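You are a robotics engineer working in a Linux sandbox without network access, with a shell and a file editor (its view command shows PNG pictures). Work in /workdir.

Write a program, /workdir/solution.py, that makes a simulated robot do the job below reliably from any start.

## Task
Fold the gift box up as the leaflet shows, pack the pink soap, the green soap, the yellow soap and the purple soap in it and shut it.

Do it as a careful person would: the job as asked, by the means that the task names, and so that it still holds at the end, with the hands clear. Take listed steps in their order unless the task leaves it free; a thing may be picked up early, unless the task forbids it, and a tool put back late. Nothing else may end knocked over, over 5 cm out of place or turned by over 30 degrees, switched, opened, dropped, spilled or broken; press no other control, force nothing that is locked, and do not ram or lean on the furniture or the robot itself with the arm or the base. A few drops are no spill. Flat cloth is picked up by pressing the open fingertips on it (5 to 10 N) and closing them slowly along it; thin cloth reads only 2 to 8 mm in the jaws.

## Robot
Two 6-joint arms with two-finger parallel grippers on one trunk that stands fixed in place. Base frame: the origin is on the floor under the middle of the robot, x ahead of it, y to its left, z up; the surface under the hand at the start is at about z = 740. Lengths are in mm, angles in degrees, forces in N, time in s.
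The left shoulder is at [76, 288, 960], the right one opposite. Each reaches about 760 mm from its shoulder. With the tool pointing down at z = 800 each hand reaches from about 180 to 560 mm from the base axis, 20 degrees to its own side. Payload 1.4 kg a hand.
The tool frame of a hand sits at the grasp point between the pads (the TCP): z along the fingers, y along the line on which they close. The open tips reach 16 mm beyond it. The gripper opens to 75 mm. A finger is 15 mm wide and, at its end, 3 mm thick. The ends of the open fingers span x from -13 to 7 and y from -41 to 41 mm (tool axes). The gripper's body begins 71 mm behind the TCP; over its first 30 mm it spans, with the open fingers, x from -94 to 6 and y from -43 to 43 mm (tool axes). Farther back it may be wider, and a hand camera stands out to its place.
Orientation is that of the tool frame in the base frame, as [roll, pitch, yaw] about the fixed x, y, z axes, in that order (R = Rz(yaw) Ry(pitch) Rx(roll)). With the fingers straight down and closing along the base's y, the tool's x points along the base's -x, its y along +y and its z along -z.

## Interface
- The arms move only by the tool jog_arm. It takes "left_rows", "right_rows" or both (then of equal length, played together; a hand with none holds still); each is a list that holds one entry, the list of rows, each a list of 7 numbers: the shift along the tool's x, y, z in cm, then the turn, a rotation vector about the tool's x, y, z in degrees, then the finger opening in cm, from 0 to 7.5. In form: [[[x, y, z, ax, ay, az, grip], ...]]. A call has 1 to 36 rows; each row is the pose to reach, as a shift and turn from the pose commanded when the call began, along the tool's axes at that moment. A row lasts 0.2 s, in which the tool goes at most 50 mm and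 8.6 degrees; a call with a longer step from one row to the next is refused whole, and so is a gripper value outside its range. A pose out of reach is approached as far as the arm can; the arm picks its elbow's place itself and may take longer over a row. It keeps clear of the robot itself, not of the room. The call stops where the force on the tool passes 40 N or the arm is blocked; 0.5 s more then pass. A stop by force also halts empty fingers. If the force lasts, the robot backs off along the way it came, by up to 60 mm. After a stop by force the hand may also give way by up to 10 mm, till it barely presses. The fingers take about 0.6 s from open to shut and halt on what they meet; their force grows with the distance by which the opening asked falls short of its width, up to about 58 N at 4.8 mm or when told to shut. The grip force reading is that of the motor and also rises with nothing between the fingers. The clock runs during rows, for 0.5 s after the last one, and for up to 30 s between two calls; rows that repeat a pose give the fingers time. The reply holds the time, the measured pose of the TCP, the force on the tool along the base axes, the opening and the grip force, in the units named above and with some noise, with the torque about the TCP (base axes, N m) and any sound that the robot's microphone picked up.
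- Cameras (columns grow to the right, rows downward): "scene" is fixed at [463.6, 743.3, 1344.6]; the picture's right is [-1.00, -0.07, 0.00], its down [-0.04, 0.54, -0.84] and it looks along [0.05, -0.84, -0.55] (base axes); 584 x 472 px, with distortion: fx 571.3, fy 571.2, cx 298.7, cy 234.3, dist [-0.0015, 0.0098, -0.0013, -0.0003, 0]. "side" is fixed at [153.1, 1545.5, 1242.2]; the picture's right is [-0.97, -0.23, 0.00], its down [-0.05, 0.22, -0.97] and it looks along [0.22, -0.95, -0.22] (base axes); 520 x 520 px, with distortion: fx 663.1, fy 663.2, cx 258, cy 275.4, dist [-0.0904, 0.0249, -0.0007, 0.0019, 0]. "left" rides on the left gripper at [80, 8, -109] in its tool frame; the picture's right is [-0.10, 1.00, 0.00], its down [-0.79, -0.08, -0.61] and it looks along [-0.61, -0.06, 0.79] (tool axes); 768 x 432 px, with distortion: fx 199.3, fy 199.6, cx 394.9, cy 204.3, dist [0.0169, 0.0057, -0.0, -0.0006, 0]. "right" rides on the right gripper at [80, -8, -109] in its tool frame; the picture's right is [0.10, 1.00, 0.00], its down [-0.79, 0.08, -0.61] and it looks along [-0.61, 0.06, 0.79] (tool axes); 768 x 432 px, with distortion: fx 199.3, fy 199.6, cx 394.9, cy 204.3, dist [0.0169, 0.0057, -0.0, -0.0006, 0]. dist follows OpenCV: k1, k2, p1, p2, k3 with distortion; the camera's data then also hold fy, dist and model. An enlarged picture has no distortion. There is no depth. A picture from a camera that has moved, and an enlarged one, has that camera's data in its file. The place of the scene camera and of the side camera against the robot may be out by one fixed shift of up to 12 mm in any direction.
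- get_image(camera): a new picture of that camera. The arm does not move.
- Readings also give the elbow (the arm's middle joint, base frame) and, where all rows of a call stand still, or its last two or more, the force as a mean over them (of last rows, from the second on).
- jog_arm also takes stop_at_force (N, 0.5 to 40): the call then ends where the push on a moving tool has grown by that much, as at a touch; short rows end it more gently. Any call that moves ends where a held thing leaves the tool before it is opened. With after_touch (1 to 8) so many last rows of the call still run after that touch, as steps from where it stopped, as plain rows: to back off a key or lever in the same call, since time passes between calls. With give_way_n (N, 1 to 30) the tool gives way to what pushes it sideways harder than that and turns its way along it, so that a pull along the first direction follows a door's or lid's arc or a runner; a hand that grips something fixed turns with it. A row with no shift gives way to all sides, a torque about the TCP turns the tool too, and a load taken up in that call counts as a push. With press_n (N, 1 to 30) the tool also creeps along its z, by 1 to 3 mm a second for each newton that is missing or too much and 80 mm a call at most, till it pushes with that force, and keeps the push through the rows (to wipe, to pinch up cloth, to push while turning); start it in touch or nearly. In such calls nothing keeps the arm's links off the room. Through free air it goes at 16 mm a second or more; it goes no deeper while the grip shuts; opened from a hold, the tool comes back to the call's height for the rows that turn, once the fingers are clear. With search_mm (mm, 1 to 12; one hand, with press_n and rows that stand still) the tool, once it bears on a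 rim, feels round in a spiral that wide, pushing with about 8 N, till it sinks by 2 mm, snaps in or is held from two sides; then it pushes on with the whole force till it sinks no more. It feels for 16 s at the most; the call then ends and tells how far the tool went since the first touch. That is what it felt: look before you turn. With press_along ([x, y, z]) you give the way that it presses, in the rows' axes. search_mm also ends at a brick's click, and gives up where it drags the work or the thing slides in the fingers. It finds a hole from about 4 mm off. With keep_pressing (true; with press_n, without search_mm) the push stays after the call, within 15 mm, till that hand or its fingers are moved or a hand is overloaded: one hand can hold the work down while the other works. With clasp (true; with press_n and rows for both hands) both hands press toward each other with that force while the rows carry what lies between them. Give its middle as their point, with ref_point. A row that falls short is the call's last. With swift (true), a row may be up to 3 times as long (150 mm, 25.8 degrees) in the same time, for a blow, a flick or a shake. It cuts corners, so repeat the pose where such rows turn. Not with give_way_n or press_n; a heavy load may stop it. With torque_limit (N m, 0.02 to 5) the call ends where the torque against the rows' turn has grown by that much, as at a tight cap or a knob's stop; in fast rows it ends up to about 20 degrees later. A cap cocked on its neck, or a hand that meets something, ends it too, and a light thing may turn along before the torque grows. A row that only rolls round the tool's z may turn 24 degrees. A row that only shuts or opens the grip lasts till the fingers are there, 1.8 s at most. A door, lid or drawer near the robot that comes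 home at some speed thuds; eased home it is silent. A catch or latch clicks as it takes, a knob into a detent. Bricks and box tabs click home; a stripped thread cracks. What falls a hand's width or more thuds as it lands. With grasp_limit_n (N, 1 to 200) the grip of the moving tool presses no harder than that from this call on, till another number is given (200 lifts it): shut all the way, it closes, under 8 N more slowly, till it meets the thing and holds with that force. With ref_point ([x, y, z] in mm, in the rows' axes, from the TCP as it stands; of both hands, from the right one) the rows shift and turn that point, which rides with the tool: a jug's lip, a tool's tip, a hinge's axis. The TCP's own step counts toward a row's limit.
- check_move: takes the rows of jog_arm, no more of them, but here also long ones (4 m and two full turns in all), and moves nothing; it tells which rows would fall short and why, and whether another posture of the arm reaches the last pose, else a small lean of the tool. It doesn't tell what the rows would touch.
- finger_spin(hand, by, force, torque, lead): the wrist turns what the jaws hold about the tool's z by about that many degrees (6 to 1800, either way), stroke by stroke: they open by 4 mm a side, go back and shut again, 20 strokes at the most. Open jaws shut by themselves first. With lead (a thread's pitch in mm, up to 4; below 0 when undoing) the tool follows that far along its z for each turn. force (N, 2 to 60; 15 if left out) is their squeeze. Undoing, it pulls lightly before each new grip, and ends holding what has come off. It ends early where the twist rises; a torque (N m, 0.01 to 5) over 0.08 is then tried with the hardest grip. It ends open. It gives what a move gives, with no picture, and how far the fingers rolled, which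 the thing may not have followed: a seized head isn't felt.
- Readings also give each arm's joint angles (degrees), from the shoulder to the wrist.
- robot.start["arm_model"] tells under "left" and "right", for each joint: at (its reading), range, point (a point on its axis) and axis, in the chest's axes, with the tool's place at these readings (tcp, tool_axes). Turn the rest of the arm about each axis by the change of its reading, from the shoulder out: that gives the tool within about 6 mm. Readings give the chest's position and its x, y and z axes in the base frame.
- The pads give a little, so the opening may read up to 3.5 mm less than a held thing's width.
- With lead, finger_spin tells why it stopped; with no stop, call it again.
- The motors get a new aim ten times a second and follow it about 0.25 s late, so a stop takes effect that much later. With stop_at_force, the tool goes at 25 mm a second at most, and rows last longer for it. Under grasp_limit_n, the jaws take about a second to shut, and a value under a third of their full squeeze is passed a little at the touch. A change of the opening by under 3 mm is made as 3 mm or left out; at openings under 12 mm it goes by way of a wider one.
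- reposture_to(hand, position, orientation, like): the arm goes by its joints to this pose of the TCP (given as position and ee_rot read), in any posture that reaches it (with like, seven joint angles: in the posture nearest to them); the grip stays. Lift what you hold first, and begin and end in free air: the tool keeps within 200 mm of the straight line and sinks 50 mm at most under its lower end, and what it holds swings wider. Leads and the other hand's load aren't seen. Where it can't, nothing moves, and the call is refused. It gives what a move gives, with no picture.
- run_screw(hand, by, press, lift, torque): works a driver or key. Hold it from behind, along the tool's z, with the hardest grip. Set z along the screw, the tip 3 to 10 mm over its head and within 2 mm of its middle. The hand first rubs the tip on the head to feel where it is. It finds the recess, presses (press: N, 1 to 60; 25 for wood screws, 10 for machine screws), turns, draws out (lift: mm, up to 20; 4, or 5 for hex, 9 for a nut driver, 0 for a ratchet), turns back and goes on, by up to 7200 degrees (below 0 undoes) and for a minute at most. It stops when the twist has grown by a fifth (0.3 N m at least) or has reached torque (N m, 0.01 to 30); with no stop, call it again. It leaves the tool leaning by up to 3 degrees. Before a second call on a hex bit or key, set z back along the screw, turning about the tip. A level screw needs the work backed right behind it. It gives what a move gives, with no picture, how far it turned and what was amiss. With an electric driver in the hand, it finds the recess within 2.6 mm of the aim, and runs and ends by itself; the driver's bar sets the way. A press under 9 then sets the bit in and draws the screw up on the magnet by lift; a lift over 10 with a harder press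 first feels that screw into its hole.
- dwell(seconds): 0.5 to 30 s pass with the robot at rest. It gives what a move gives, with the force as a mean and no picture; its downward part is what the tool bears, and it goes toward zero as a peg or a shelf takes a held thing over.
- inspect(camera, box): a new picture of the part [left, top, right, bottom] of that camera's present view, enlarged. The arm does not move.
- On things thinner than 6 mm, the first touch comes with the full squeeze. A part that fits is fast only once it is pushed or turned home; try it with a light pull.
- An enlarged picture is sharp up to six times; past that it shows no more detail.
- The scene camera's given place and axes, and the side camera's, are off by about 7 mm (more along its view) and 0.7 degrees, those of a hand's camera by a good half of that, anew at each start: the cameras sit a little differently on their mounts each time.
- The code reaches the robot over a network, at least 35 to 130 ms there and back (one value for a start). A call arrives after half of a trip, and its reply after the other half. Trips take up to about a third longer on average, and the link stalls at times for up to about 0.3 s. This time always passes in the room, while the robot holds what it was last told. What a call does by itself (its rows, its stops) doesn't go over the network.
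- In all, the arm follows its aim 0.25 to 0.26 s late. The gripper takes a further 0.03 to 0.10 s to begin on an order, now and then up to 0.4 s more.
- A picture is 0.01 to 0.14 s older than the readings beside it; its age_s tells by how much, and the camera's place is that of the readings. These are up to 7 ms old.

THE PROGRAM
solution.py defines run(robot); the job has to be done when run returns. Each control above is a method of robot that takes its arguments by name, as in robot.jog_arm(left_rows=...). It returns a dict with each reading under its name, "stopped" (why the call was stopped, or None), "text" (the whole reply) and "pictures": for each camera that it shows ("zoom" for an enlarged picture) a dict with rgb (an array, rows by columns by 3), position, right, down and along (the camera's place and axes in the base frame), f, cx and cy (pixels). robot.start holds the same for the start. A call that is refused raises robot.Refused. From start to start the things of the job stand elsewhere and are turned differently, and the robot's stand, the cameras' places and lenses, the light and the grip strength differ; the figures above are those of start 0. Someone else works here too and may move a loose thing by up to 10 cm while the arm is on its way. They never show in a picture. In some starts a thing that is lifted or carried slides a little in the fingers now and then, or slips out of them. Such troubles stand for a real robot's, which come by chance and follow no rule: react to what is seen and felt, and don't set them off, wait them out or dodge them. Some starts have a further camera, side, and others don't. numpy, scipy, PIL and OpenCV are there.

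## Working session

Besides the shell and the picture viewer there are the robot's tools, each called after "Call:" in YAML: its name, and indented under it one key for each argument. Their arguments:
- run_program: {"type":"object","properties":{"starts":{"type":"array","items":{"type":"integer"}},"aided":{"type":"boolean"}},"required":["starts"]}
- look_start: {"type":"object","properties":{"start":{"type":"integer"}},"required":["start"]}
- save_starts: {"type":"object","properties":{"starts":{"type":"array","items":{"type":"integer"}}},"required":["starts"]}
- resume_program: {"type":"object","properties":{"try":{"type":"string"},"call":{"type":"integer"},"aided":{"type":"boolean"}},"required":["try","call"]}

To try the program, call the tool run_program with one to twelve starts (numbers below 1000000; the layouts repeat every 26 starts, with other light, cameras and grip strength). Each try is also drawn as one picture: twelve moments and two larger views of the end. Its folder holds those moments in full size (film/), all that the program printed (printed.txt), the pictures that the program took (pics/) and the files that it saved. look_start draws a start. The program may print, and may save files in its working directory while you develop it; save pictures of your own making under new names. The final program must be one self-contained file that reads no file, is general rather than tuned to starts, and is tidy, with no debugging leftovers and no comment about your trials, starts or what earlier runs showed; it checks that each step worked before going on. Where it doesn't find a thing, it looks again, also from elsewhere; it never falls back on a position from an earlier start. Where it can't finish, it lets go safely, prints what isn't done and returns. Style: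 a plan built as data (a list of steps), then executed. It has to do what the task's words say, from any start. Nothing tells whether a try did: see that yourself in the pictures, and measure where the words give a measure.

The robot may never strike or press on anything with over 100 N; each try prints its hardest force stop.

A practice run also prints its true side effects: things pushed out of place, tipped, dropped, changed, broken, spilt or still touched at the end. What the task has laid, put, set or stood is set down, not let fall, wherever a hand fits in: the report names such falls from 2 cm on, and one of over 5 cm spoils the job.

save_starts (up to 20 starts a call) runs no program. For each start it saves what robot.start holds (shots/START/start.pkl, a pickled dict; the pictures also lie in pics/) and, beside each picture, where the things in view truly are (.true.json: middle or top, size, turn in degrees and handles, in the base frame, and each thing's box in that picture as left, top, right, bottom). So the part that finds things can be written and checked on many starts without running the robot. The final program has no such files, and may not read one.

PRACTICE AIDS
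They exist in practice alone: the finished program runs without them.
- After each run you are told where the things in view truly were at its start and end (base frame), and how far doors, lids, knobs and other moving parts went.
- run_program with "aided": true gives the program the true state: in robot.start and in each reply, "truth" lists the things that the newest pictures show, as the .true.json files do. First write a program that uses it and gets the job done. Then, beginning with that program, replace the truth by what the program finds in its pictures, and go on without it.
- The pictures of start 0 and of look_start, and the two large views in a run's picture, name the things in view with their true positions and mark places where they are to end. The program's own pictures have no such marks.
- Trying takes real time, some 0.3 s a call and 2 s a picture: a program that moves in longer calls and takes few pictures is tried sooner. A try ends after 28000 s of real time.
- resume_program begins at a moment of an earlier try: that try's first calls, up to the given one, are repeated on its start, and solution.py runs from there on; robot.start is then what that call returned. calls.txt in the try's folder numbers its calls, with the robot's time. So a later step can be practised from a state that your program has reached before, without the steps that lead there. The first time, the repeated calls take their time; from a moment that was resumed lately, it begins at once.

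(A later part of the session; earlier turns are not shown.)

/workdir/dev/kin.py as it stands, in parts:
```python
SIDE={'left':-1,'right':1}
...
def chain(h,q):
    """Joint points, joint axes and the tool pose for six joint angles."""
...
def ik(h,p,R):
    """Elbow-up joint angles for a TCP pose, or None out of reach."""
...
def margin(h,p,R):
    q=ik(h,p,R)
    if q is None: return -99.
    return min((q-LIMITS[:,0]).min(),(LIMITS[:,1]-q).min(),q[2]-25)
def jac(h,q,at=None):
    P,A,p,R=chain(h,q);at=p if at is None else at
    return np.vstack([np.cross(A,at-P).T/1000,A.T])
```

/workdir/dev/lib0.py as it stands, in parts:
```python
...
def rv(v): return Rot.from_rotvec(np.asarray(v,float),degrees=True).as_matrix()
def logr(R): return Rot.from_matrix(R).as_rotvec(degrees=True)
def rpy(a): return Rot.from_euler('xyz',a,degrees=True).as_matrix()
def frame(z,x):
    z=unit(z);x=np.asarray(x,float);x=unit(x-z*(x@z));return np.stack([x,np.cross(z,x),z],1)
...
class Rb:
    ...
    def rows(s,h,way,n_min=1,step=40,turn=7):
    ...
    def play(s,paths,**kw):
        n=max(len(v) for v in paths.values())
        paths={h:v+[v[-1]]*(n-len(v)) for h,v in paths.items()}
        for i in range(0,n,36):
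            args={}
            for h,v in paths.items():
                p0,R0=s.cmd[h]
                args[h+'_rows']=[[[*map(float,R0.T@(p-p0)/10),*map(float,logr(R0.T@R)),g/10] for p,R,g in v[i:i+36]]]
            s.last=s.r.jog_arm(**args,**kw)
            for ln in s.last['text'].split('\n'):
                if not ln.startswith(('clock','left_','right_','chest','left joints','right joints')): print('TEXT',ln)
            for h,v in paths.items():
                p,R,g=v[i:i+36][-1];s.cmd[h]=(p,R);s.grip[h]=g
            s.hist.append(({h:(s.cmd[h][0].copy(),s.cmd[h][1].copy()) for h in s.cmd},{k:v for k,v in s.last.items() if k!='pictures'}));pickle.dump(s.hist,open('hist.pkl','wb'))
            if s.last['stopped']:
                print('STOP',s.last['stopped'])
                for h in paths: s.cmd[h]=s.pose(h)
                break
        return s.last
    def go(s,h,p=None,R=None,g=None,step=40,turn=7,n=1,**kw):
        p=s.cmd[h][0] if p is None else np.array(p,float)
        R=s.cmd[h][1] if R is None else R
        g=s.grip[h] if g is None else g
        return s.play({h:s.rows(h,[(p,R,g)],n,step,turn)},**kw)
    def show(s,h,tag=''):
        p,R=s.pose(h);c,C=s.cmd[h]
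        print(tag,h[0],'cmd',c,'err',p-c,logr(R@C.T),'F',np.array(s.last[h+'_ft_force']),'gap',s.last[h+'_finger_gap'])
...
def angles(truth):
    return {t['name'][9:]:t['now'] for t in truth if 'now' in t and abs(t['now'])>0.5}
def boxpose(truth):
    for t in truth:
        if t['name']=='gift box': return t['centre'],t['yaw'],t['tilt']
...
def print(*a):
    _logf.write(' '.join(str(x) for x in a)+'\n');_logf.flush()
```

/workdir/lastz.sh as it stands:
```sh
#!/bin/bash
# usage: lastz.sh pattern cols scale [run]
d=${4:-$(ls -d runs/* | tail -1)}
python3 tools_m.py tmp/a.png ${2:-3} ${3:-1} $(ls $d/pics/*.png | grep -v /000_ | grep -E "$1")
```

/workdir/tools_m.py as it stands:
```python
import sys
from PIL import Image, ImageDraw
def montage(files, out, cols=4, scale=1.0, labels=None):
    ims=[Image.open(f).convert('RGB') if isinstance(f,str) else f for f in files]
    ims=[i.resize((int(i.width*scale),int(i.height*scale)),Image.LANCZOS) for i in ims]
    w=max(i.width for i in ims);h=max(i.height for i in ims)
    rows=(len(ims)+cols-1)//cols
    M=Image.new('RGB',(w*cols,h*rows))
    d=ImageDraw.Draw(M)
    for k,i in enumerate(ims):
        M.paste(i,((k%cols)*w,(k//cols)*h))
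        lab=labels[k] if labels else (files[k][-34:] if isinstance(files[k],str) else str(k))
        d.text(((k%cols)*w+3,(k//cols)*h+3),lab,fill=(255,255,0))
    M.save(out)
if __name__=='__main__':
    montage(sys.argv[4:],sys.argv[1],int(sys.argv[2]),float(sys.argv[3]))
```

```bash
cd /workdir; d=$(ls -d runs/* | tail -1); echo $d; cat $d/log.txt; cat > tmp/k.py <<'E'
exec(open('/workdir/dev/lib0.py').read().split('_logf=')[0]);exec(open('/workdir/dev/kin.py').read())
import sys
H=pickle.load(open(sys.argv[1]+'/hist.pkl','rb'))
for h in SIDE:
    D=[];T=[]
    for c,r in H:
        q=np.delete(r[h+'_joint angles'],2);qc=ik(h,*c[h]);qm=ik(h,np.array(r[h+'_position']),rpy(r[h+'_ee_rot']))
        D.append(np.radians(qm-qc));T.append(jac(h,q).T@np.r_[r[h+'_ft_force'],r[h+'_wrist_torque']])
    D=np.array(D);T=np.array(T)
    np.set_printoptions(precision=2)
    print(h,'K',(D*T).sum(0)/(D*D).sum(0),'rms dq deg',np.degrees(D.std(0)),'rms tau',T.std(0))
    if h=='right':
        for d,t in list(zip(D,T))[2:14]: print(np.degrees(d),t)
E
python3 tmp/k.py $d
```

```text
runs/013_start22
push 5 20 {}([401.0, 130.0, 741.0], -90.0, 0) r cmd [400.   40.  747.7] err [  2.7 -16.7  11.4] [-2.4  0.4 -0.3] F [-3.7 -6.9  4.3] gap 40.2
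   lift {}([401.0, 130.0, 741.0], -90.0, 0) r cmd [400.   44.  787.7] err [-0.7 -5.  -6.8] [-1.3  0.2  0.1] F [ 0.8  0.5 -1.2] gap 40.0
   off {}([401.0, 130.0, 741.0], -90.0, 0) r cmd [400.   -5.  792.7] err [-1.  -0.7 -2.6] [-0.5  0.2 -0.3] F [ 6.5  4.7 -1.2] gap 40.0
push 12 20 {}([401.0, 129.0, 741.0], -90.0, 0) r cmd [400.   37.7 749.8] err [  0.1 -22.9   9.1] [-4.   0.9 -0.8] F [-4.2 -6.7  5.3] gap 40.2
   lift {}([401.0, 129.0, 741.0], -90.0, 0) r cmd [400.   41.7 791.8] err [-0.6 -6.  -5.9] [-1.3  0.1  0. ] F [ 0.1 -0.1 -0.7] gap 40.0
   off {}([402.0, 129.0, 741.0], -90.0, 0) r cmd [400.   -7.3 794.8] err [-1.2 -1.1 -3.8] [-0.5  0.4 -0.3] F [ 4.7  2.5 -1.1] gap 40.0
push 20 20 {}([402.0, 129.0, 741.0], -90.0, 0) r cmd [400.   33.8 751.9] err [  2.  -22.3  10.7] [-3.8  0.8 -1.3] F [-2.8 -7.8  7.5] gap 40.2
   lift {}([402.0, 129.0, 741.0], -90.0, 0) r cmd [400.   37.8 796.9] err [ 0.3 -3.4 -8.8] [-1.4  0.  -0.1] F [-1.5 -1.5 -1.8] gap 40.0
   off {}([402.0, 129.0, 741.0], -90.0, 0) r cmd [400.  -11.2 796.9] err [-1.2  0.2 -3.4] [-0.4  0.3 -0.3] F [ 4.   2.2 -0.6] gap 40.0
push 5 30 {}([402.0, 129.0, 741.0], -90.0, 0) r cmd [400.   49.  747.7] err [  2.8 -16.6  11.6] [-2.5  0.  -0.3] F [-7.6 -8.3  5.6] gap 40.0
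   lift {}([402.0, 129.0, 741.0], -90.0, 0) r cmd [400.   53.  787.7] err [-0.2 -4.1 -6. ] [-1.  -0.1  0.1] F [ 5.2  3.8 -1.2] gap 40.0
   off {}([402.0, 129.0, 741.0], -90.0, 0) r cmd [400.   -6.  792.7] err [-1.6 -0.6 -1.3] [-0.3  0.1 -0.1] F [ 7.3  5.1 -1.3] gap 40.0
push 12 30 {}([402.0, 128.0, 741.0], -90.0, 0) r cmd [400.   46.7 749.8] err [  0.  -27.3   9.2] [-4.8  0.9 -0.8] F [-3.6 -7.1  4.7] gap 40.2
   lift {}([402.0, 128.0, 741.0], -90.0, 0) r cmd [400.   50.7 794.8] err [-1.1 -9.9 -8. ] [-1.9  0.3  0.1] F [-1.  -1.7 -1.4] gap 40.0
   off {}([402.0, 128.0, 741.0], -90.0, 0) r cmd [400.   -8.3 794.8] err [ 0.4 -1.5 -1.7] [-0.4  0.2 -0.2] F [4.6 2.9 0. ] gap 40.0
push 20 30 {}([402.0, 128.0, 741.0], -90.0, 0) r cmd [400.   42.8 751.9] err [  2.5 -25.2  10.7] [-4.2  0.7 -1.1] F [-2.8 -7.4  6.8] gap 40.4
   lift {}([402.0, 128.0, 741.0], -90.0, 0) r cmd [400.   46.8 799.9] err [-2.  -5.6 -7.2] [-1.8  0.3  0.3] F [ 1.5 -0.4 -1.7] gap 40.0
   off {}([402.0, 128.0, 741.0], -90.0, 0) r cmd [400.  -12.2 796.9] err [ 1.1 -1.4 -1.9] [-0.4  0.2 -0.2] F [ 6.6  3.1 -2. ] gap 40.0
push 12 14 {}([402.0, 128.0, 741.0], -90.0, 0) r cmd [400.   29.7 749.8] err [  2.3 -21.7   9.2] [-3.7  0.2 -0.9] F [-1.8 -5.8  5.2] gap 40.2
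   lift {}([402.0, 128.0, 741.0], -90.0, 0) r cmd [400.   33.7 791.8] err [ 0.6 -4.4 -7.2] [-1.5  0.1 -0.2] F [-0.8 -1.6 -0.1] gap 40.0
   off {}([402.0, 128.0, 741.0], -90.0, 0) r cmd [400.   -9.3 794.8] err [-0.5 -1.  -3. ] [-0.6  0.3 -0.3] F [ 3.3  3.4 -1.2] gap 40.0
left K [81.06 63.44 65.49 12.68 12.37 24.04] rms dq deg [0.22 0.7  0.23 0.98 0.7  0.02] rms tau [0.47 0.87 0.49 0.17 0.11 0.04]
right K [50.97 45.08 83.82 21.56 10.04 16.92] rms dq deg [0.54 0.95 0.45 1.59 0.95 0.42] rms tau [0.55 1.01 1.39 1.3  0.21 0.17]
[ 0.03 -0.75  0.65 -0.08  0.27  0.12] [-0.07  0.88  2.38  2.    0.11 -0.28]
[-0.18 -1.17 -0.31  1.03  0.08  0.01] [-0.32 -1.82 -0.64  0.32 -0.05 -0.01]
[-1.16 -1.46  0.13  3.23  1.55 -0.93] [-1.19 -0.56  1.29  1.77  0.31 -0.28]
[-0.1   0.64  0.28  0.09  0.85 -0.24] [-0.05  0.39 -0.01 -0.25  0.1  -0.03]
[ 0.08  0.34 -0.02  0.11  0.3   0.37] [-0.36 -0.78 -2.27 -1.89  0.11  0.25]
[ 0.17  0.51 -0.67  0.61  0.42  0.33] [-0.24 -0.28 -1.12 -0.94  0.09  0.09]
[ 0.1  -1.15 -0.62  1.41  0.13  0.29] [ 0.05 -1.95 -0.23  0.75 -0.06 -0.01]
[-1.3  -1.5   0.29  4.49  2.53 -0.81] [-0.96 -0.79  1.41  1.91  0.35 -0.27]
[-0.19  0.31  0.63  0.    0.92 -0.31] [-0.06  0.31  0.16 -0.01  0.18 -0.03]
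[0.02 0.48 0.02 0.06 0.23 0.3 ] [-0.54 -0.39 -1.5  -1.22  0.26  0.12]
[ 0.17  0.53 -0.4   0.44  0.47  0.19] [-0.05 -0.36 -1.02 -0.75  0.06  0.07]
[-0.13 -1.58 -0.13  1.24 -0.06  0.2 ] [ 0.45 -1.93  0.33  1.13 -0.44  0.05]
```

```bash
cd /workdir
cat > dev/e2.py <<'E'
def run(robot):
    b=Rb(robot)
    def st(tag,h='right'):
        T=b.last['truth'];b.show(h,tag+' '+str(angles(T))+str(boxpose(T)))
    def z(): robot.inspect(camera='right',box=[200,60,580,280])
    L=frame([0,-0.3,-1],[-1,0,0]);L=frame([0,0,-1],[0,1,0])
    print(margin('left',np.array([430,150,750]),L),margin('left',np.array([290,150,750]),L))
    b.go('left',[430,150,800],L,75)
    b.go('left',[430,150,742],step=10);st('press','left')
    b.go('left',[285,150,742],step=10);st('drag','left')
    b.go('left',[285,150,800],step=20);st('up','left')
    c=boxpose(b.last['truth'])[0]
    L=frame([0,-0.4,-1],[-1,0,0])
    b.go('left',[c[0]+10,c[1]+10,800],L,0)
    b.go('left',[c[0]+10,c[1]+10,725],step=10);st('hold','left')
    Rr=frame([0,np.tan(np.radians(35)),-1],[-1,0,0]);zz=Rr@[0,0,16]
    e=c[1]-134.5+4;x=c[0]-52
    b.go('right',np.array([x,e-35,790])-zz,Rr,0)
    b.go('right',np.array([x,e-15,722])-zz,step=15);st('low')
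    z()
    b.go('right',np.array([x,e+12,725])-zz,step=15);st('under')
    b.go('right',np.array([x,e+18,752])-zz,step=10);st('lift');z()
    for d in (25,35,45,55,62,68,75):
        b.go('right',np.array([x,e+d,760])-zz,step=10);st(f'in {d}')
        b.go('right',np.array([x,e+5,752])-zz,step=20);st('    back')
        if d in (45,62,75):z()
    b.last=robot.dwell(seconds=20);st('wait')
    robot.get_image(camera='scene')
E
cat dev/lib0.py dev/kin.py dev/e2.py > solution.py
```

```text
(no output)
```

Call:
run_program:
  starts: [22]
  aided: true

```text
start 22: the program ran to its end; ended at 64 s after 31 calls; force stops 0; side effects: gift box is still touched; picture: runs/014_start22/film.png
truly, at the start (base frame, mm): gift box middle [401.0, 130.0, 741.0], turned -90.0 degrees; soap middle [421.0, -88.0, 754.0], turned 79.0 degrees; gift box inside top [403.0, 130.0, 743.0], turned -90.0 degrees; soap middle [488.0, -101.0, 754.0], turned 119.0 degrees; soap middle [554.0, -113.0, 754.0], turned 159.0 degrees; soap middle [621.0, -126.0, 754.0], turned -161.0 degrees; gift box front wall middle [316.0, 130.0, 741.0], turned to -0.0 degrees (shut 90.0, open 0.0); gift box left front ear middle [314.0, 241.0, 741.0], turned to -0.0 degrees (shut 90.0, open 0.0); gift box left side middle [402.0, 241.0, 741.0], turned to -0.0 degrees (shut 90.0, open 0.0); gift box wall top middle [288.0, 130.0, 741.0], turned to -0.0 degrees (shut 90.0, open 0.0); gift box inner wall middle [261.0, 130.0, 741.0], turned to -0.0 degrees (shut 90.0, open 0.0); gift box back wall middle [487.0, 130.0, 741.0], turned to -0.0 degrees (shut 90.0, open 0.0); gift box left back ear middle [487.0, 240.0, 741.0], turned to 0.0 degrees (shut 90.0, open 0.0); gift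 box right front ear middle [314.0, 20.0, 741.0], turned to -0.0 degrees (shut 90.0, open 0.0); gift box right side middle [401.0, 19.0, 741.0], turned to -0.0 degrees (shut 90.0, open 0.0); soap tray middle [521.0, -107.0, 745.0], turned -101.0 degrees
truly, at the end (base frame, mm): gift box middle [317.0, 117.0, 741.0], turned -90.0 degrees; soap middle [421.0, -88.0, 754.0], turned 79.0 degrees; gift box inside top [319.0, 117.0, 743.0], turned -90.0 degrees; soap middle [488.0, -101.0, 754.0], turned 119.0 degrees; soap middle [554.0, -113.0, 754.0], turned 159.0 degrees; soap middle [621.0, -126.0, 754.0], turned -161.0 degrees; gift box back wall middle [403.0, 117.0, 741.0], turned to 0.0 degrees (shut 90.0, open 0.0); gift box right front ear middle [230.0, 6.0, 742.0], turned to 0.0 degrees (shut 90.0, open 0.0); gift box right side middle [317.0, 6.0, 742.0], turned to 0.0 degrees (shut 90.0, open 0.0); gift box left side middle [317.0, 228.0, 742.0], turned to 0.0 degrees (shut 90.0, open 0.0); gift box front wall middle [231.0, 117.0, 741.0], turned to -0.0 degrees (shut 90.0, open 0.0); gift box left back ear middle [402.0, 228.0, 742.0], turned to 0.0 degrees (shut 90.0, open 0.0); gift box wall top middle [204.0, 117.0, 741.0], turned to 0.0 degrees (shut 90.0, open 0.0); gift box left front ear middle [230.0, 227.0, 742.0], turned to 0.0 degrees (shut 90.0, open 0.0); gift box right back ear middle [403.0, 7.0, 742.0], turned to 0.0 degrees (shut 90.0, open 0.0); gift box lid middle [483.0, 117.0, 742.0], turned to -0.0 degrees (shut 90.0, open 0.0)
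truly, parts that move: gift box front wall turns from 90 (shut) to 0 (open) degrees: -0 at the start, -0 to -0 on the way, -0 at the end; gift box left front ear turns from 90 (shut) to 0 (open) degrees: -0 at the start, -0 to -0 on the way, 0 at the end; gift box left side turns from 90 (shut) to 0 (open) degrees: -0 at the start, -0 to -0 on the way, 0 at the end; gift box wall top turns from 90 (shut) to 0 (open) degrees: -0 at the start, -0 to -0 on the way, 0 at the end; gift box inner wall turns from 90 (shut) to 0 (open) degrees: -0 at the start, -0 to -0 on the way, 0 at the end; gift box back wall turns from 90 (shut) to 0 (open) degrees: -0 at the start, -0 to -0 on the way, 0 at the end; gift box left back ear turns from 90 (shut) to 0 (open) degrees: 0 at the start, 0 to 0 on the way, 0 at the end; gift box right front ear turns from 90 (shut) to 0 (open) degrees: -0 at the start, -0 to -0 on the way, 0 at the end
```

```bash
cd /workdir; d=$(ls -d runs/* | tail -1); echo $d; cat $d/log.txt; ./lastz.sh 'zoom|scene' 3 0.6
```

```text
runs/014_start22
47.873451718857126 47.57984095698346
press {}([401.0, 130.0, 741.0], -90.0, 0) l cmd [430. 150. 742.] err [ 0.5 -1.2 15.4] [ 0.  -0.4  0.3] F [-2.6  0.8  5.5] gap 74.8
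drag {}([323.0, 120.0, 741.0], -90.0, 0) l cmd [285. 150. 742.] err [ 47.5 -15.6  22.4] [ -2.2 -10.4  -0.8] F [ 5.2 -1.  12.6] gap 74.4
up {}([317.0, 121.0, 741.0], -89.0, 0) l cmd [285. 150. 800.] err [-0.7  3.3 -1.6] [ 1.  -0.2 -0.3] F [ 0.3  0.  -1.3] gap 75.0
hold {}([317.0, 121.0, 741.0], -89.0, 0) l cmd [327. 131. 725.] err [ 0.7 -0.5 32.7] [-2.5  1.9  0.8] F [-3.   9.3 24. ] gap 0.0
TEXT right hand out of reach, approached as far as the arm can: row 4 (row 4: the arm would meet the robot's body; short by 14.0 mm and 0.0 degrees)
low {}([317.0, 120.0, 741.0], -89.0, 0) r cmd [265.  -33.7 735.1] err [ -0.9 -10.   28.1] [0.1 0.  0.3] F [-1.2 -0.9  1.1] gap 0.0
TEXT right hand out of reach, approached as far as the arm can: row 1 (row 1: the arm would meet the robot's body; short by 8.0 mm and 0.0 degrees)
under {}([317.0, 120.0, 741.0], -89.0, 0) r cmd [265.   -6.7 738.1] err [ -1.7 -30.4  24.9] [0.1 0.1 0.3] F [-0.9 -2.1  2.1] gap 0.0
lift {}([317.0, 120.0, 741.0], -89.0, 0) r cmd [265.   -0.7 765.1] err [ -1.5 -31.8  23. ] [-0.   0.3  0.2] F [-0.3  0.5 -2.5] gap 0.0
in 25 {}([317.0, 120.0, 741.0], -89.0, 0) r cmd [265.    6.3 773.1] err [ -0.2 -32.8  23.7] [-0.   0.2  0.1] F [-0.5  0.1 -2.7] gap 0.0
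    back {}([317.0, 120.0, 741.0], -89.0, 0) r cmd [265.  -13.7 765.1] err [  0.1 -29.6  24.7] [-0.3 -0.   0.1] F [ 1.4  0.3 -0.3] gap 0.0
in 35 {}([317.0, 120.0, 741.0], -89.0, 0) r cmd [265.   16.3 773.1] err [  1.1 -30.3  26.6] [ 0.3 -0.2  0.3] F [-0.3 -0.9 -1.6] gap 0.0
    back {}([317.0, 120.0, 741.0], -90.0, 0) r cmd [265.  -13.7 765.1] err [  0.1 -29.4  23.6] [-0.4  0.1  0.1] F [ 0.8  2.9 -3.2] gap 0.0
in 45 {}([317.0, 120.0, 741.0], -90.0, 0) r cmd [265.   26.3 773.1] err [  1.4 -29.7  26.8] [ 0.4 -0.3  0.3] F [-0.8 -1.9  0.8] gap 0.0
    back {}([317.0, 119.0, 741.0], -90.0, 0) r cmd [265.  -13.7 765.1] err [ -0.2 -28.8  22.6] [-0.4  0.2  0.1] F [ 2.5  2.6 -1.9] gap 0.0
in 55 {}([317.0, 119.0, 741.0], -90.0, 0) r cmd [265.   36.3 773.1] err [  0.4 -30.6  26.6] [ 0.3 -0.2  0.3] F [ 2.2  0.  -2. ] gap 0.0
    back {}([317.0, 119.0, 741.0], -90.0, 0) r cmd [265.  -13.7 765.1] err [  1.  -29.8  23.9] [-0.3 -0.   0.1] F [ 0.7  1.9 -1. ] gap 0.0
in 62 {}([317.0, 119.0, 741.0], -90.0, 0) r cmd [265.   43.3 773.1] err [  0.9 -30.4  26.2] [ 0.4 -0.3  0.3] F [-0.9 -0.8  0.2] gap 0.0
    back {}([317.0, 119.0, 741.0], -90.0, 0) r cmd [265.  -13.7 765.1] err [  0.1 -29.6  23.7] [-0.4  0.1  0. ] F [ 1.1  1.  -0.8] gap 0.0
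in 68 {}([317.0, 119.0, 741.0], -90.0, 0) r cmd [265.   49.3 773.1] err [  1.8 -29.1  26.7] [ 0.4 -0.3  0.3] F [-1.5 -1.9  0.8] gap 0.0
    back {}([317.0, 119.0, 741.0], -90.0, 0) r cmd [265.  -13.7 765.1] err [ -0.5 -29.6  23.7] [-0.4  0.1  0.1] F [ 2.5  2.8 -3.2] gap 0.0
in 75 {}([317.0, 118.0, 741.0], -90.0, 0) r cmd [265.   56.3 773.1] err [  1.  -31.4  27.4] [ 0.4 -0.3  0.3] F [-1.9 -1.2  0.3] gap 0.0
    back {}([317.0, 118.0, 741.0], -90.0, 0) r cmd [265.  -13.7 765.1] err [  0.3 -29.7  23.6] [-0.3 -0.   0.1] F [ 1.5  1.7 -1.1] gap 0.0
wait {}([317.0, 117.0, 741.0], -90.0, 0) r cmd [265.  -13.7 765.1] err [  0.1 -29.8  23.6] [-0.3 -0.  -0. ] F [ 0.3  0.3 -0.2] gap 0.0
```

View /workdir/tmp/a.png

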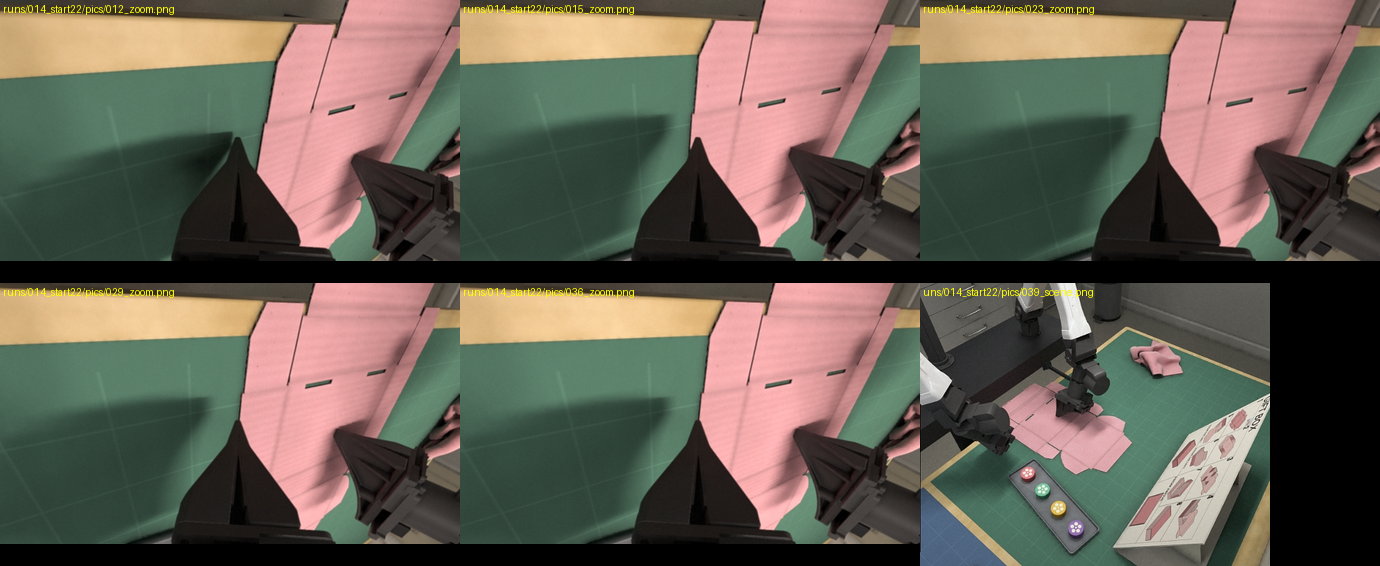

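```bash
cd /workdir
cat > dev/e3.py <<'E'
def run(robot):
    b=Rb(robot);out=[]
    c=np.array(boxpose(robot.start['truth'])[0])
    rng=np.random.default_rng(1)
    for h in ('left','right'):
        o='right' if h=='left' else 'left'
        b.go(o,[300,-380*SIDE[o],950],frame([0,0,-1],[-1,0,0]))
        n=0
        while n<14:
            yaw=rng.uniform(-100,100)+SIDE[h]*40;t=rng.uniform(-35,35,2)
            R=rv([t[0],t[1],0])@rv([0,0,yaw])@frame([0,0,-1],[-1,0,0])
            p=np.array([c[0]+rng.uniform(-40,60),c[1]+rng.uniform(-80,80),rng.uniform(790,850)])
            if margin(h,p,R)<6 or (p+R@[80,0,-109])[0]<230: continue
            q0=ik(h,*b.cmd[h]);q1=ik(h,p,R)
            b.play({h:b.rows(h,[chain(h,q0+(q1-q0)*k/6)[2:]+(75 if n%2==0 else 0,) for k in range(1,7)])})
            r=robot.get_image(camera=h)
            out.append((h,r))
            if n<2: out.append((h,robot.inspect(camera=h,box=[320,140,470,224])))
            n+=1
        b.go(h,b.cmd[h][0]+[0,0,80])
    pickle.dump((robot.start,out),open('z.pkl','wb'))
E
python3 - <<'E'
s=open('dev/lib0.py').read()
s=s.replace("            if s.last['stopped']:\n","            if s.last['stopped'] or 'out of reach' in s.last['text']:\n")
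open('dev/lib0.py','w').write(s)
E
cat dev/lib0.py dev/kin.py dev/e3.py > solution.py
```

```text
(no output)
```

Call:
run_program:
  starts: [22,9]
  aided: true

```text
start 22: the program ran to its end; ended at 112 s after 64 calls; force stops 0; side effects: none; picture: runs/015_start22/film.png
truly, at the start (base frame, mm): gift box middle [401.0, 130.0, 741.0], turned -90.0 degrees; soap middle [421.0, -88.0, 754.0], turned 79.0 degrees; gift box inside top [403.0, 130.0, 743.0], turned -90.0 degrees; soap middle [488.0, -101.0, 754.0], turned 119.0 degrees; soap middle [554.0, -113.0, 754.0], turned 159.0 degrees; soap middle [621.0, -126.0, 754.0], turned -161.0 degrees; gift box front wall middle [316.0, 130.0, 741.0], turned to -0.0 degrees (shut 90.0, open 0.0); gift box left front ear middle [314.0, 241.0, 741.0], turned to -0.0 degrees (shut 90.0, open 0.0); gift box left side middle [402.0, 241.0, 741.0], turned to -0.0 degrees (shut 90.0, open 0.0); gift box wall top middle [288.0, 130.0, 741.0], turned to -0.0 degrees (shut 90.0, open 0.0); gift box inner wall middle [261.0, 130.0, 741.0], turned to -0.0 degrees (shut 90.0, open 0.0); gift box back wall middle [487.0, 130.0, 741.0], turned to -0.0 degrees (shut 90.0, open 0.0); gift box left back ear middle [487.0, 240.0, 741.0], turned to 0.0 degrees (shut 90.0, open 0.0); gift box right front ear middle [314.0, 20.0, 741.0], turned to -0.0 degrees (shut 90.0, open 0.0); gift box right side middle [401.0, 19.0, 741.0], turned to -0.0 degrees (shut 90.0, open 0.0); soap tray middle [521.0, -107.0, 745.0], turned -101.0 degrees
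truly, at the end (base frame, mm): gift box middle [401.0, 130.0, 741.0], turned -90.0 degrees; soap middle [421.0, -88.0, 754.0], turned 79.0 degrees; gift box inside top [403.0, 130.0, 743.0], turned -90.0 degrees; soap middle [488.0, -101.0, 754.0], turned 119.0 degrees; soap middle [554.0, -113.0, 754.0], turned 159.0 degrees; soap middle [621.0, -126.0, 754.0], turned -161.0 degrees; gift box front wall middle [316.0, 130.0, 741.0], turned to -0.0 degrees (shut 90.0, open 0.0); gift box left side middle [402.0, 241.0, 741.0], turned to -0.0 degrees (shut 90.0, open 0.0); gift box wall top middle [288.0, 130.0, 741.0], turned to -0.0 degrees (shut 90.0, open 0.0); gift box left front ear middle [314.0, 241.0, 741.0], turned to -0.0 degrees (shut 90.0, open 0.0); gift box back wall middle [487.0, 130.0, 741.0], turned to -0.0 degrees (shut 90.0, open 0.0); gift box inner wall middle [261.0, 130.0, 741.0], turned to -0.0 degrees (shut 90.0, open 0.0); gift box left back ear middle [487.0, 240.0, 741.0], turned to 0.0 degrees (shut 90.0, open 0.0); gift box right side middle [401.0, 19.0, 741.0], turned to -0.0 degrees (shut 90.0, open 0.0); gift box right front ear middle [314.0, 20.0, 741.0], turned to -0.0 degrees (shut 90.0, open 0.0); gift box right back ear middle [486.0, 19.0, 741.0], turned to 0.0 degrees (shut 90.0, open 0.0)
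truly, parts that move: gift box front wall turns from 90 (shut) to 0 (open) degrees: -0 at the start, -0 to -0 on the way, -0 at the end; gift box left front ear turns from 90 (shut) to 0 (open) degrees: -0 at the start, -0 to -0 on the way, -0 at the end; gift box left side turns from 90 (shut) to 0 (open) degrees: -0 at the start, -0 to -0 on the way, -0 at the end; gift box wall top turns from 90 (shut) to 0 (open) degrees: -0 at the start, -0 to -0 on the way, -0 at the end; gift box inner wall turns from 90 (shut) to 0 (open) degrees: -0 at the start, -0 to -0 on the way, -0 at the end; gift box back wall turns from 90 (shut) to 0 (open) degrees: -0 at the start, -0 to -0 on the way, -0 at the end; gift box left back ear turns from 90 (shut) to 0 (open) degrees: 0 at the start, 0 to 0 on the way, 0 at the end; gift box right front ear turns from 90 (shut) to 0 (open) degrees: -0 at the start, -0 to -0 on the way, -0 at the end

start 9: the program ran to its end; ended at 115 s after 64 calls; force stops 0; side effects: none; picture: runs/015_start9/film.png
truly, at the start (base frame, mm): gift box middle [417.0, 64.0, 741.0], turned 5.0 degrees; soap middle [589.0, -236.0, 754.0], turned -100.0 degrees; gift box inside top [417.0, 66.0, 743.0], turned 5.0 degrees; soap middle [522.0, -224.0, 754.0], turned -60.0 degrees; soap middle [456.0, -212.0, 754.0], turned -20.0 degrees; soap middle [389.0, -200.0, 754.0], turned 20.0 degrees; gift box left side middle [307.0, 54.0, 741.0], turned to -0.0 degrees (shut 90.0, open 0.0); gift box left front ear middle [315.0, -33.0, 741.0], turned to -0.0 degrees (shut 90.0, open 0.0); gift box left back ear middle [300.0, 139.0, 741.0], turned to 0.0 degrees (shut 90.0, open 0.0); soap tray middle [489.0, -218.0, 745.0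], turned 80.0 degrees; gift box front wall middle [425.0, -21.0, 741.0], turned to -0.0 degrees (shut 90.0, open 0.0); gift box wall top middle [427.0, -48.0, 741.0], turned to -0.0 degrees (shut 90.0, open 0.0); gift box back wall middle [410.0, 150.0, 741.0], turned to -0.0 degrees (shut 90.0, open 0.0); gift box inner wall middle [430.0, -75.0, 741.0], turned to -0.0 degrees (shut 90.0, open 0.0); gift box left lid wing middle [303.0, 224.0, 741.0], turned to 0.0 degrees (shut 90.0, open 0.0); wing nut middle [511.0, -400.0, 758.0], turned 180.0 degrees
truly, at the end (base frame, mm): gift box middle [417.0, 64.0, 741.0], turned 5.0 degrees; soap middle [589.0, -236.0, 754.0], turned -100.0 degrees; gift box inside top [417.0, 66.0, 743.0], turned 5.0 degrees; soap middle [522.0, -224.0, 754.0], turned -60.0 degrees; soap middle [456.0, -212.0, 754.0], turned -20.0 degrees; soap middle [389.0, -200.0, 754.0], turned 20.0 degrees; gift box back wall middle [410.0, 150.0, 741.0], turned to -0.0 degrees (shut 90.0, open 0.0); gift box right back ear middle [520.0, 159.0, 741.0], turned to 0.0 degrees (shut 90.0, open 0.0); gift box right side middle [528.0, 74.0, 741.0], turned to -0.0 degrees (shut 90.0, open 0.0); gift box lid middle [402.0, 230.0, 741.0], turned to -0.0 degrees (shut 90.0, open 0.0); gift box front wall middle [425.0, -21.0, 741.0], turned to -0.0 degrees (shut 90.0, open 0.0); gift box right lid wing middle [501.0, 242.0, 741.0], turned to 0.0 degrees (shut 90.0, open 0.0); gift box right front ear middle [535.0, -13.0, 741.0], turned to -0.0 degrees (shut 90.0, open 0.0); gift box lid flap middle [396.0, 306.0, 741.0], turned to 0.0 degrees (shut 90.0, open 0.0); gift box left back ear middle [300.0, 139.0, 741.0], turned to 0.0 degrees (shut 90.0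, open 0.0); gift box left side middle [307.0, 54.0, 741.0], turned to -0.0 degrees (shut 90.0, open 0.0)
truly, parts that move: gift box left side turns from 90 (shut) to 0 (open) degrees: -0 at the start, -0 to -0 on the way, -0 at the end; gift box left front ear turns from 90 (shut) to 0 (open) degrees: -0 at the start, -0 to -0 on the way, -0 at the end; gift box left back ear turns from 90 (shut) to 0 (open) degrees: 0 at the start, 0 to 0 on the way, 0 at the end; gift box front wall turns from 90 (shut) to 0 (open) degrees: -0 at the start, -0 to -0 on the way, -0 at the end; gift box wall top turns from 90 (shut) to 0 (open) degrees: -0 at the start, -0 to -0 on the way, -0 at the end; gift box back wall turns from 90 (shut) to 0 (open) degrees: -0 at the start, -0 to -0 on the way, -0 at the end; gift box inner wall turns from 90 (shut) to 0 (open) degrees: -0 at the start, -0 to -0 on the way, -0 at the end; gift box left lid wing turns from 90 (shut) to 0 (open) degrees: 0 at the start, 0 to 0 on the way, 0 at the end
```

```bash
cd /workdir; cat > dev/box.py <<'E'
import cv2
from scipy.ndimage import map_coordinates
CARD=2.8
def _both(half): return half+[(-x,y) for x,y in half[::-1]]
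def _flip(pts): return [(-x,y) for x,y in pts[::-1]]
_SIDE=[(86.5,-59),(134.7,-59),(134.7,59),(86.5,59)]
_FEAR=[(89.9,-59),(89.9,-118.7),(122.9,-118.7),(132.8,-98.7),(132.8,-59)]
_BEAR=[(132.8,59),(132.8,94.1),(122.9,113.8),(89.9,113.8),(89.9,59)]
_WING=[(82,116.4),(89.5,117.8),(97.9,123),(106.2,131.8),(114.2,144.1),(122.2,160.4),(122.2,201),(82,216.8)]
# name: (parent, a point of the crease, axis of the fold, outline in the flat blank)
PANELS={
 'base':(None,(0,0),(1,0),_both([(86.5,-61.6),(86.5,61.6)])),
 'front':('base',(0,-61.6),(-1,0),_both([(88.1,-110.3),(88.1,-66),(86.6,-61.6)])),
 'top':('front',(0,-109.7),(-1,0),_both([(83.7,-116.5),(84,-110.3)])),
 'inner':('top',(0,-116.5),(-1,0),_both([(31,-163.5),(32.8,-166.5),(63.6,-166.5),(65.3,-163.5),(81,-163.5),(83.7,-116.5)])),
 'back':('base',(0,61.6),(1,0),_both([(86.6,61.6),(86.6,110.6)])),
 'lid':('back',(0,109.6),(1,0),_both([(83,110.6),(83,223.6)])),
 'flap':('lid',(0,222.6),(1,0),_both([(77.3,223.6),(65.7,262.9)])),
 'side+':('base',(86.5,0),(0,-1),_SIDE),'side-':('base',(-86.5,0),(0,1),_flip(_SIDE)),
 'fear+':('side+',(0,-58.3),(-1,0),_FEAR),'fear-':('side-',(0,-58.3),(-1,0),_flip(_FEAR)),
 'bear+':('side+',(0,58.1),(1,0),_BEAR),'bear-':('side-',(0,58.1),(1,0),_flip(_BEAR)),
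 'wing+':('lid',(81.9,0),(0,-1),_WING),'wing-':('lid',(-81.9,0),(0,1),_flip(_WING))}
SLOTS=[[(29.3,-57.6),(29.3,-53.1),(66,-53.1),(66,-57.6)]];SLOTS.append(_flip(SLOTS[0]))
NAMES=list(PANELS)
def rot(v):
    return cv2.Rodrigues(np.radians(np.asarray(v,float)))[0]
def fold(angles):
    """Pose (R, t) of each panel in the box frame; a flat point has z = 0 in the card's middle."""
    out={}
    for n,(parent,at,axis,_) in PANELS.items():
        if parent is None: out[n]=(np.eye(3),np.array([0,0,CARD/2]));continue
        R=rot(np.array([*axis,0.])*angles.get(n,0.));c=np.array([*at,0.]);Rp,tp=out[parent]
        out[n]=(Rp@R,tp+Rp@(c-R@c))
    return out
def inside(poly,P):
    poly=np.asarray(poly,float);a=poly;b=np.roll(poly,-1,0)
    x,y=P[...,0,None],P[...,1,None]
    with np.errstate(divide='ignore',invalid='ignore'):
        hit=((a[:,1]>y)!=(b[:,1]>y))&(x<a[:,0]+(y-a[:,1])*(b[:,0]-a[:,0])/(b[:,1]-a[:,1]))
    return hit.sum(-1)%2==1
def _samples(step=4.):
    rows=[]
    for k,n in enumerate(NAMES):
        for poly in [PANELS[n][3]]+(SLOTS if n=='base' else []):
            for a,b in zip(np.array(poly,float),np.roll(np.array(poly,float),-1,0)):
                L=np.linalg.norm(b-a);d=(b-a)/L;out=np.array([d[1],-d[0]])
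                if L<4: continue
                m=max(1,int((L-3)/step))
                for s in (np.arange(m)+.5)/m:
                    p=a+d*(1.5+s*(L-3))
                    other=[j for j,o in enumerate(NAMES) if o!=n and inside(PANELS[o][3],p+out*.4)]
                    rows.append((k,*p,*out,other[0] if other else -1))
    return np.array(rows)
EDGES=_samples()
def project(pic,C):
    """Pixels of points given in the camera's own axes."""
    z=np.maximum(C[...,2],1e-3);x=C[...,0]/z;y=C[...,1]/z
    if 'dist' in pic:
        k1,k2,p1,p2,k3=pic['dist'];r=np.minimum(x*x+y*y,8);g=1+r*(k1+r*(k2+r*k3))
        x,y=x*g+2*p1*x*y+p2*(r+2*x*x),y*g+p1*(r+2*y*y)+2*p2*x*y
    return np.stack([pic['cx']+pic['f']*x,pic['cy']+pic.get('fy',pic['f'])*y],-1)
def cam_pose(pic):
    u,_,v=np.linalg.svd(np.stack([pic['right'],pic['down'],pic['along']],1))
    return np.array(pic['position'],float),u@v
def hand_parts(gap):
    """Convex pieces of a hand in its tool frame."""
    parts=[]
    for s in(-1,1):
        prof=[(16,-6,2.5),(-14,-31,8),(-42,-56,17),(-62,-92,25),(-73,-94,25)]
        for a,b in zip(prof,prof[1:]):
            parts.append(np.array([(x,s*(gap/2+y),z) for z,x0,t in(a,b) for x in(x0,6.5) for y in(0,t)]))
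    w=max(50,gap/2+25)
    parts.append(np.array([(x,y,z) for x in(-94,8) for y in(-w,w) for z in(-71,-95)]))
    parts.append(np.array([(-44+36*np.cos(a),36*np.sin(a),z) for a in np.arange(8)*np.pi/4 for z in(-95,-270)]))
    return parts
def hand_mask(pic,hands,grow):
    """Pixels covered by hands, given as (TCP, axes, gap) in the camera's own axes."""
    m=np.zeros(pic['rgb'].shape[:2],np.uint8)
    for p,R,gap in hands:
        for part in hand_parts(gap):
            C=part@R.T+p
            if (C[:,2]>8).sum()<3: continue
            C[:,2]=np.maximum(C[:,2],8)
            cv2.fillConvexPoly(m,cv2.convexHull(np.clip(project(pic,C),-3000,3000).astype(np.int32)),1)
    return cv2.dilate(m,np.ones((2*grow+1,)*2,np.uint8))>0
def edge_points(poses,eye,sel=slice(None),sides=None):
    E=EDGES[sel];k=E[:,0].astype(int)
    R=np.array([poses[n][0] for n in NAMES])[k];t=np.array([poses[n][1] for n in NAMES])[k]
    mid=R[:,:,0]*E[:,1,None]+R[:,:,1]*E[:,2,None]+t
    if sides is None: sides=np.sign(((eye-mid)*R[:,:,2]).sum(1))
    out=R[:,:,0]*E[:,3,None]+R[:,:,1]*E[:,4,None]
    return mid+R[:,:,2]*(sides*CARD/2)[:,None],out,R[:,:,2],sides
def hidden(poses,eye,P,skip=None,clear=2.):
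    h=np.zeros(len(P),bool);D=P-eye;L=np.linalg.norm(D,axis=1)
    for k,n in enumerate(NAMES):
        R,t=poses[n];e=R.T@(eye-t);d=D@R
        with np.errstate(divide='ignore',invalid='ignore'):
            s=(np.sign(e[2])*CARD/2-e[2])/d[:,2]
        c=(s>0)&(s*L<L-clear)
        if skip is not None: c&=skip!=k
        i=np.flatnonzero(c)
        if len(i): h[i]|=inside(PANELS[n][3],e[:2]+d[i,:2]*s[i,None])
    return h
E
cat > dev/flatfit.py <<'E'
def pinkness(rgb):
    f=cv2.GaussianBlur(rgb.astype(np.float32),(0,0),0.7)+6
    return np.log(f[...,0]/f[...,1])+0.5*np.minimum(0,np.log(f[...,2]/f[...,1]))
def flatfit(pic,eye,Rc,mask,ranges=(30,20,12,6,3,2)):
    """eye,Rc: camera in box frame"""
    poses=fold({});pk=pinkness(pic['rgb']);red=cv2.GaussianBlur(pic['rgb'][...,0].astype(np.float32),(0,0),0.6)
    H,W=pk.shape;cut=np.flatnonzero(EDGES[:,5]<0)
    for rg in ranges:
      for it in range(2):
        P,O,N,_=edge_points(poses,eye,cut);T=np.cross(N,O)
        f=lambda P,e=eye,R=Rc:project(pic,(P-e)@R)
        u=f(P);tg=f(P+T*.5)-u;nr=np.stack([tg[:,1],-tg[:,0]],1);nr/=np.linalg.norm(nr,axis=1)[:,None]+1e-9
        nr*=np.sign(((f(P+O*.5)-u)*nr).sum(1))[:,None]
        ok=(((P-eye)@Rc)[:,2]>20)&(u[:,0]>3)&(u[:,0]<W-4)&(u[:,1]>3)&(u[:,1]<H-4)
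        if rg>6:
            far=np.ones(len(P),bool)
            for d in(5,10):
                for n in NAMES: far&=~inside(PANELS[n][3],(P+O*d)[:,:2])
            ok&=far
        i=np.flatnonzero(ok);s=np.arange(-rg-1,rg+1.01,.5)
        S=u[i,None]+nr[i,None]*s[:,None];xy=[S[...,1],S[...,0]]
        v=map_coordinates(pk if rg>6 else red,xy,order=1,mode='nearest');m=map_coordinates(mask.astype(np.uint8),xy,order=0,mode='constant',cval=1)>0
        g=v[:,:-2]-v[:,2:]
        if rg<=6: g=g/v.max(1)[:,None]
        g[m[:,1:-1]]=0
        j=np.clip(g.argmax(1),1,g.shape[1]-2);a=np.arange(len(i));g0,g1,g2=g[a,j-1],g[a,j],g[a,j+1]
        off=s[1:-1][j]+.25*np.clip((g0-g2)/(g0-2*g1+g2-1e-9),-2,2)
        good=(g1>0.06)&(g0>0)&(g2>0)&~m[:,len(s)//2];i=i[good];tgt=u[i]+nr[i]*off[good,None]
        for k in range(3):
            res=lambda x:((f(P[i],eye+x[:3],rot(x[3:])@Rc)-tgt)*nr[i]).sum(1)
            r=res(np.zeros(6));J=np.stack([(res(e*.01)-r)/.01 for e in np.eye(6)],1)
            w=1/(1+(r/(rg/5))**2)**2
            x=-np.linalg.solve(J.T@(J*w[:,None])+np.eye(6)*1e-3*rg,J.T@(w*r));eye=eye+x[:3];Rc=rot(x[3:])@Rc
    return eye,Rc,dict(n=len(i),rms=np.sqrt((w*r*r).sum()/w.sum()),u=u[i],tgt=tgt,w=w,idx=cut[i],r=r,nr=nr[i])
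E
cat > tmp/pre.py <<'E'
exec(open('/workdir/dev/lib0.py').read().split('_logf=')[0])
for f in('kin','box','flatfit'): exec(open(f'/workdir/dev/{f}.py').read())
import sys;sys.path.insert(0,'/workdir')
from tools_m import montage
from PIL import Image
E
cat > tmp/cal.py <<'E'
exec(open('/workdir/tmp/pre.py').read())
res=[];ims=[]
for run in('015_start22','015_start9'):
    st,out=pickle.load(open(f'runs/{run}/z.pkl','rb'))
    c,yaw,_=boxpose(st['truth']);B=rot([0,0,yaw]);c=np.array([c[0],c[1],740.])
    for h,r in out:
        if h not in r['pictures']: continue
        pic=r['pictures'][h];e,Rc=cam_pose(pic);p=np.array(r[h+'_position']);R=rpy(r[h+'_ee_rot'])
        mask=hand_mask(pic,[(Rc.T@(p-e),Rc.T@R,r[h+'_finger_gap'])],8)
        t=time.time();e2,R2,info=flatfit(pic,B.T@(e-c),B.T@Rc,mask);t=time.time()-t
        e2=B@e2+c;R2=B@R2;D=R2@Rc.T
        if run.endswith('22'): print(h[0],info['n'],'%.2f'%info['rms'],'dcam',e2-e,'dtcp',e2+D@(p-e)-p,'rot',logr(D),'tool',R.T@logr(D))
        res.append((run,h,{k:v for k,v in r.items() if k!='pictures'},e,Rc,e2,R2,info))
        im=pic['rgb'].copy();im[mask]=im[mask]//2+np.array([0,0,60],np.uint8)
        for q,w in zip(info['u'],info['w']): cv2.circle(im,tuple(np.round(q).astype(int)),1,(0,255,0) if w>.3 else (255,0,0),-1)
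        ims.append(Image.fromarray(im))
pickle.dump(res,open('tmp/cal.pkl','wb'));print(t)
montage(ims[::10][:4],'tmp/a.png',2)
E
python3 tmp/cal.py
```

```text
Traceback (most recent call last):
  File "/workdir/tmp/cal.py", line 8, in <module>
    pic=r['pictures'][h];e,Rc=cam_pose(pic);p=np.array(r[h+'_position']);R=rpy(r[h+'_ee_rot'])
                                                       ~^^^^^^^^^^^^^^^
KeyError: 'left_position'
```

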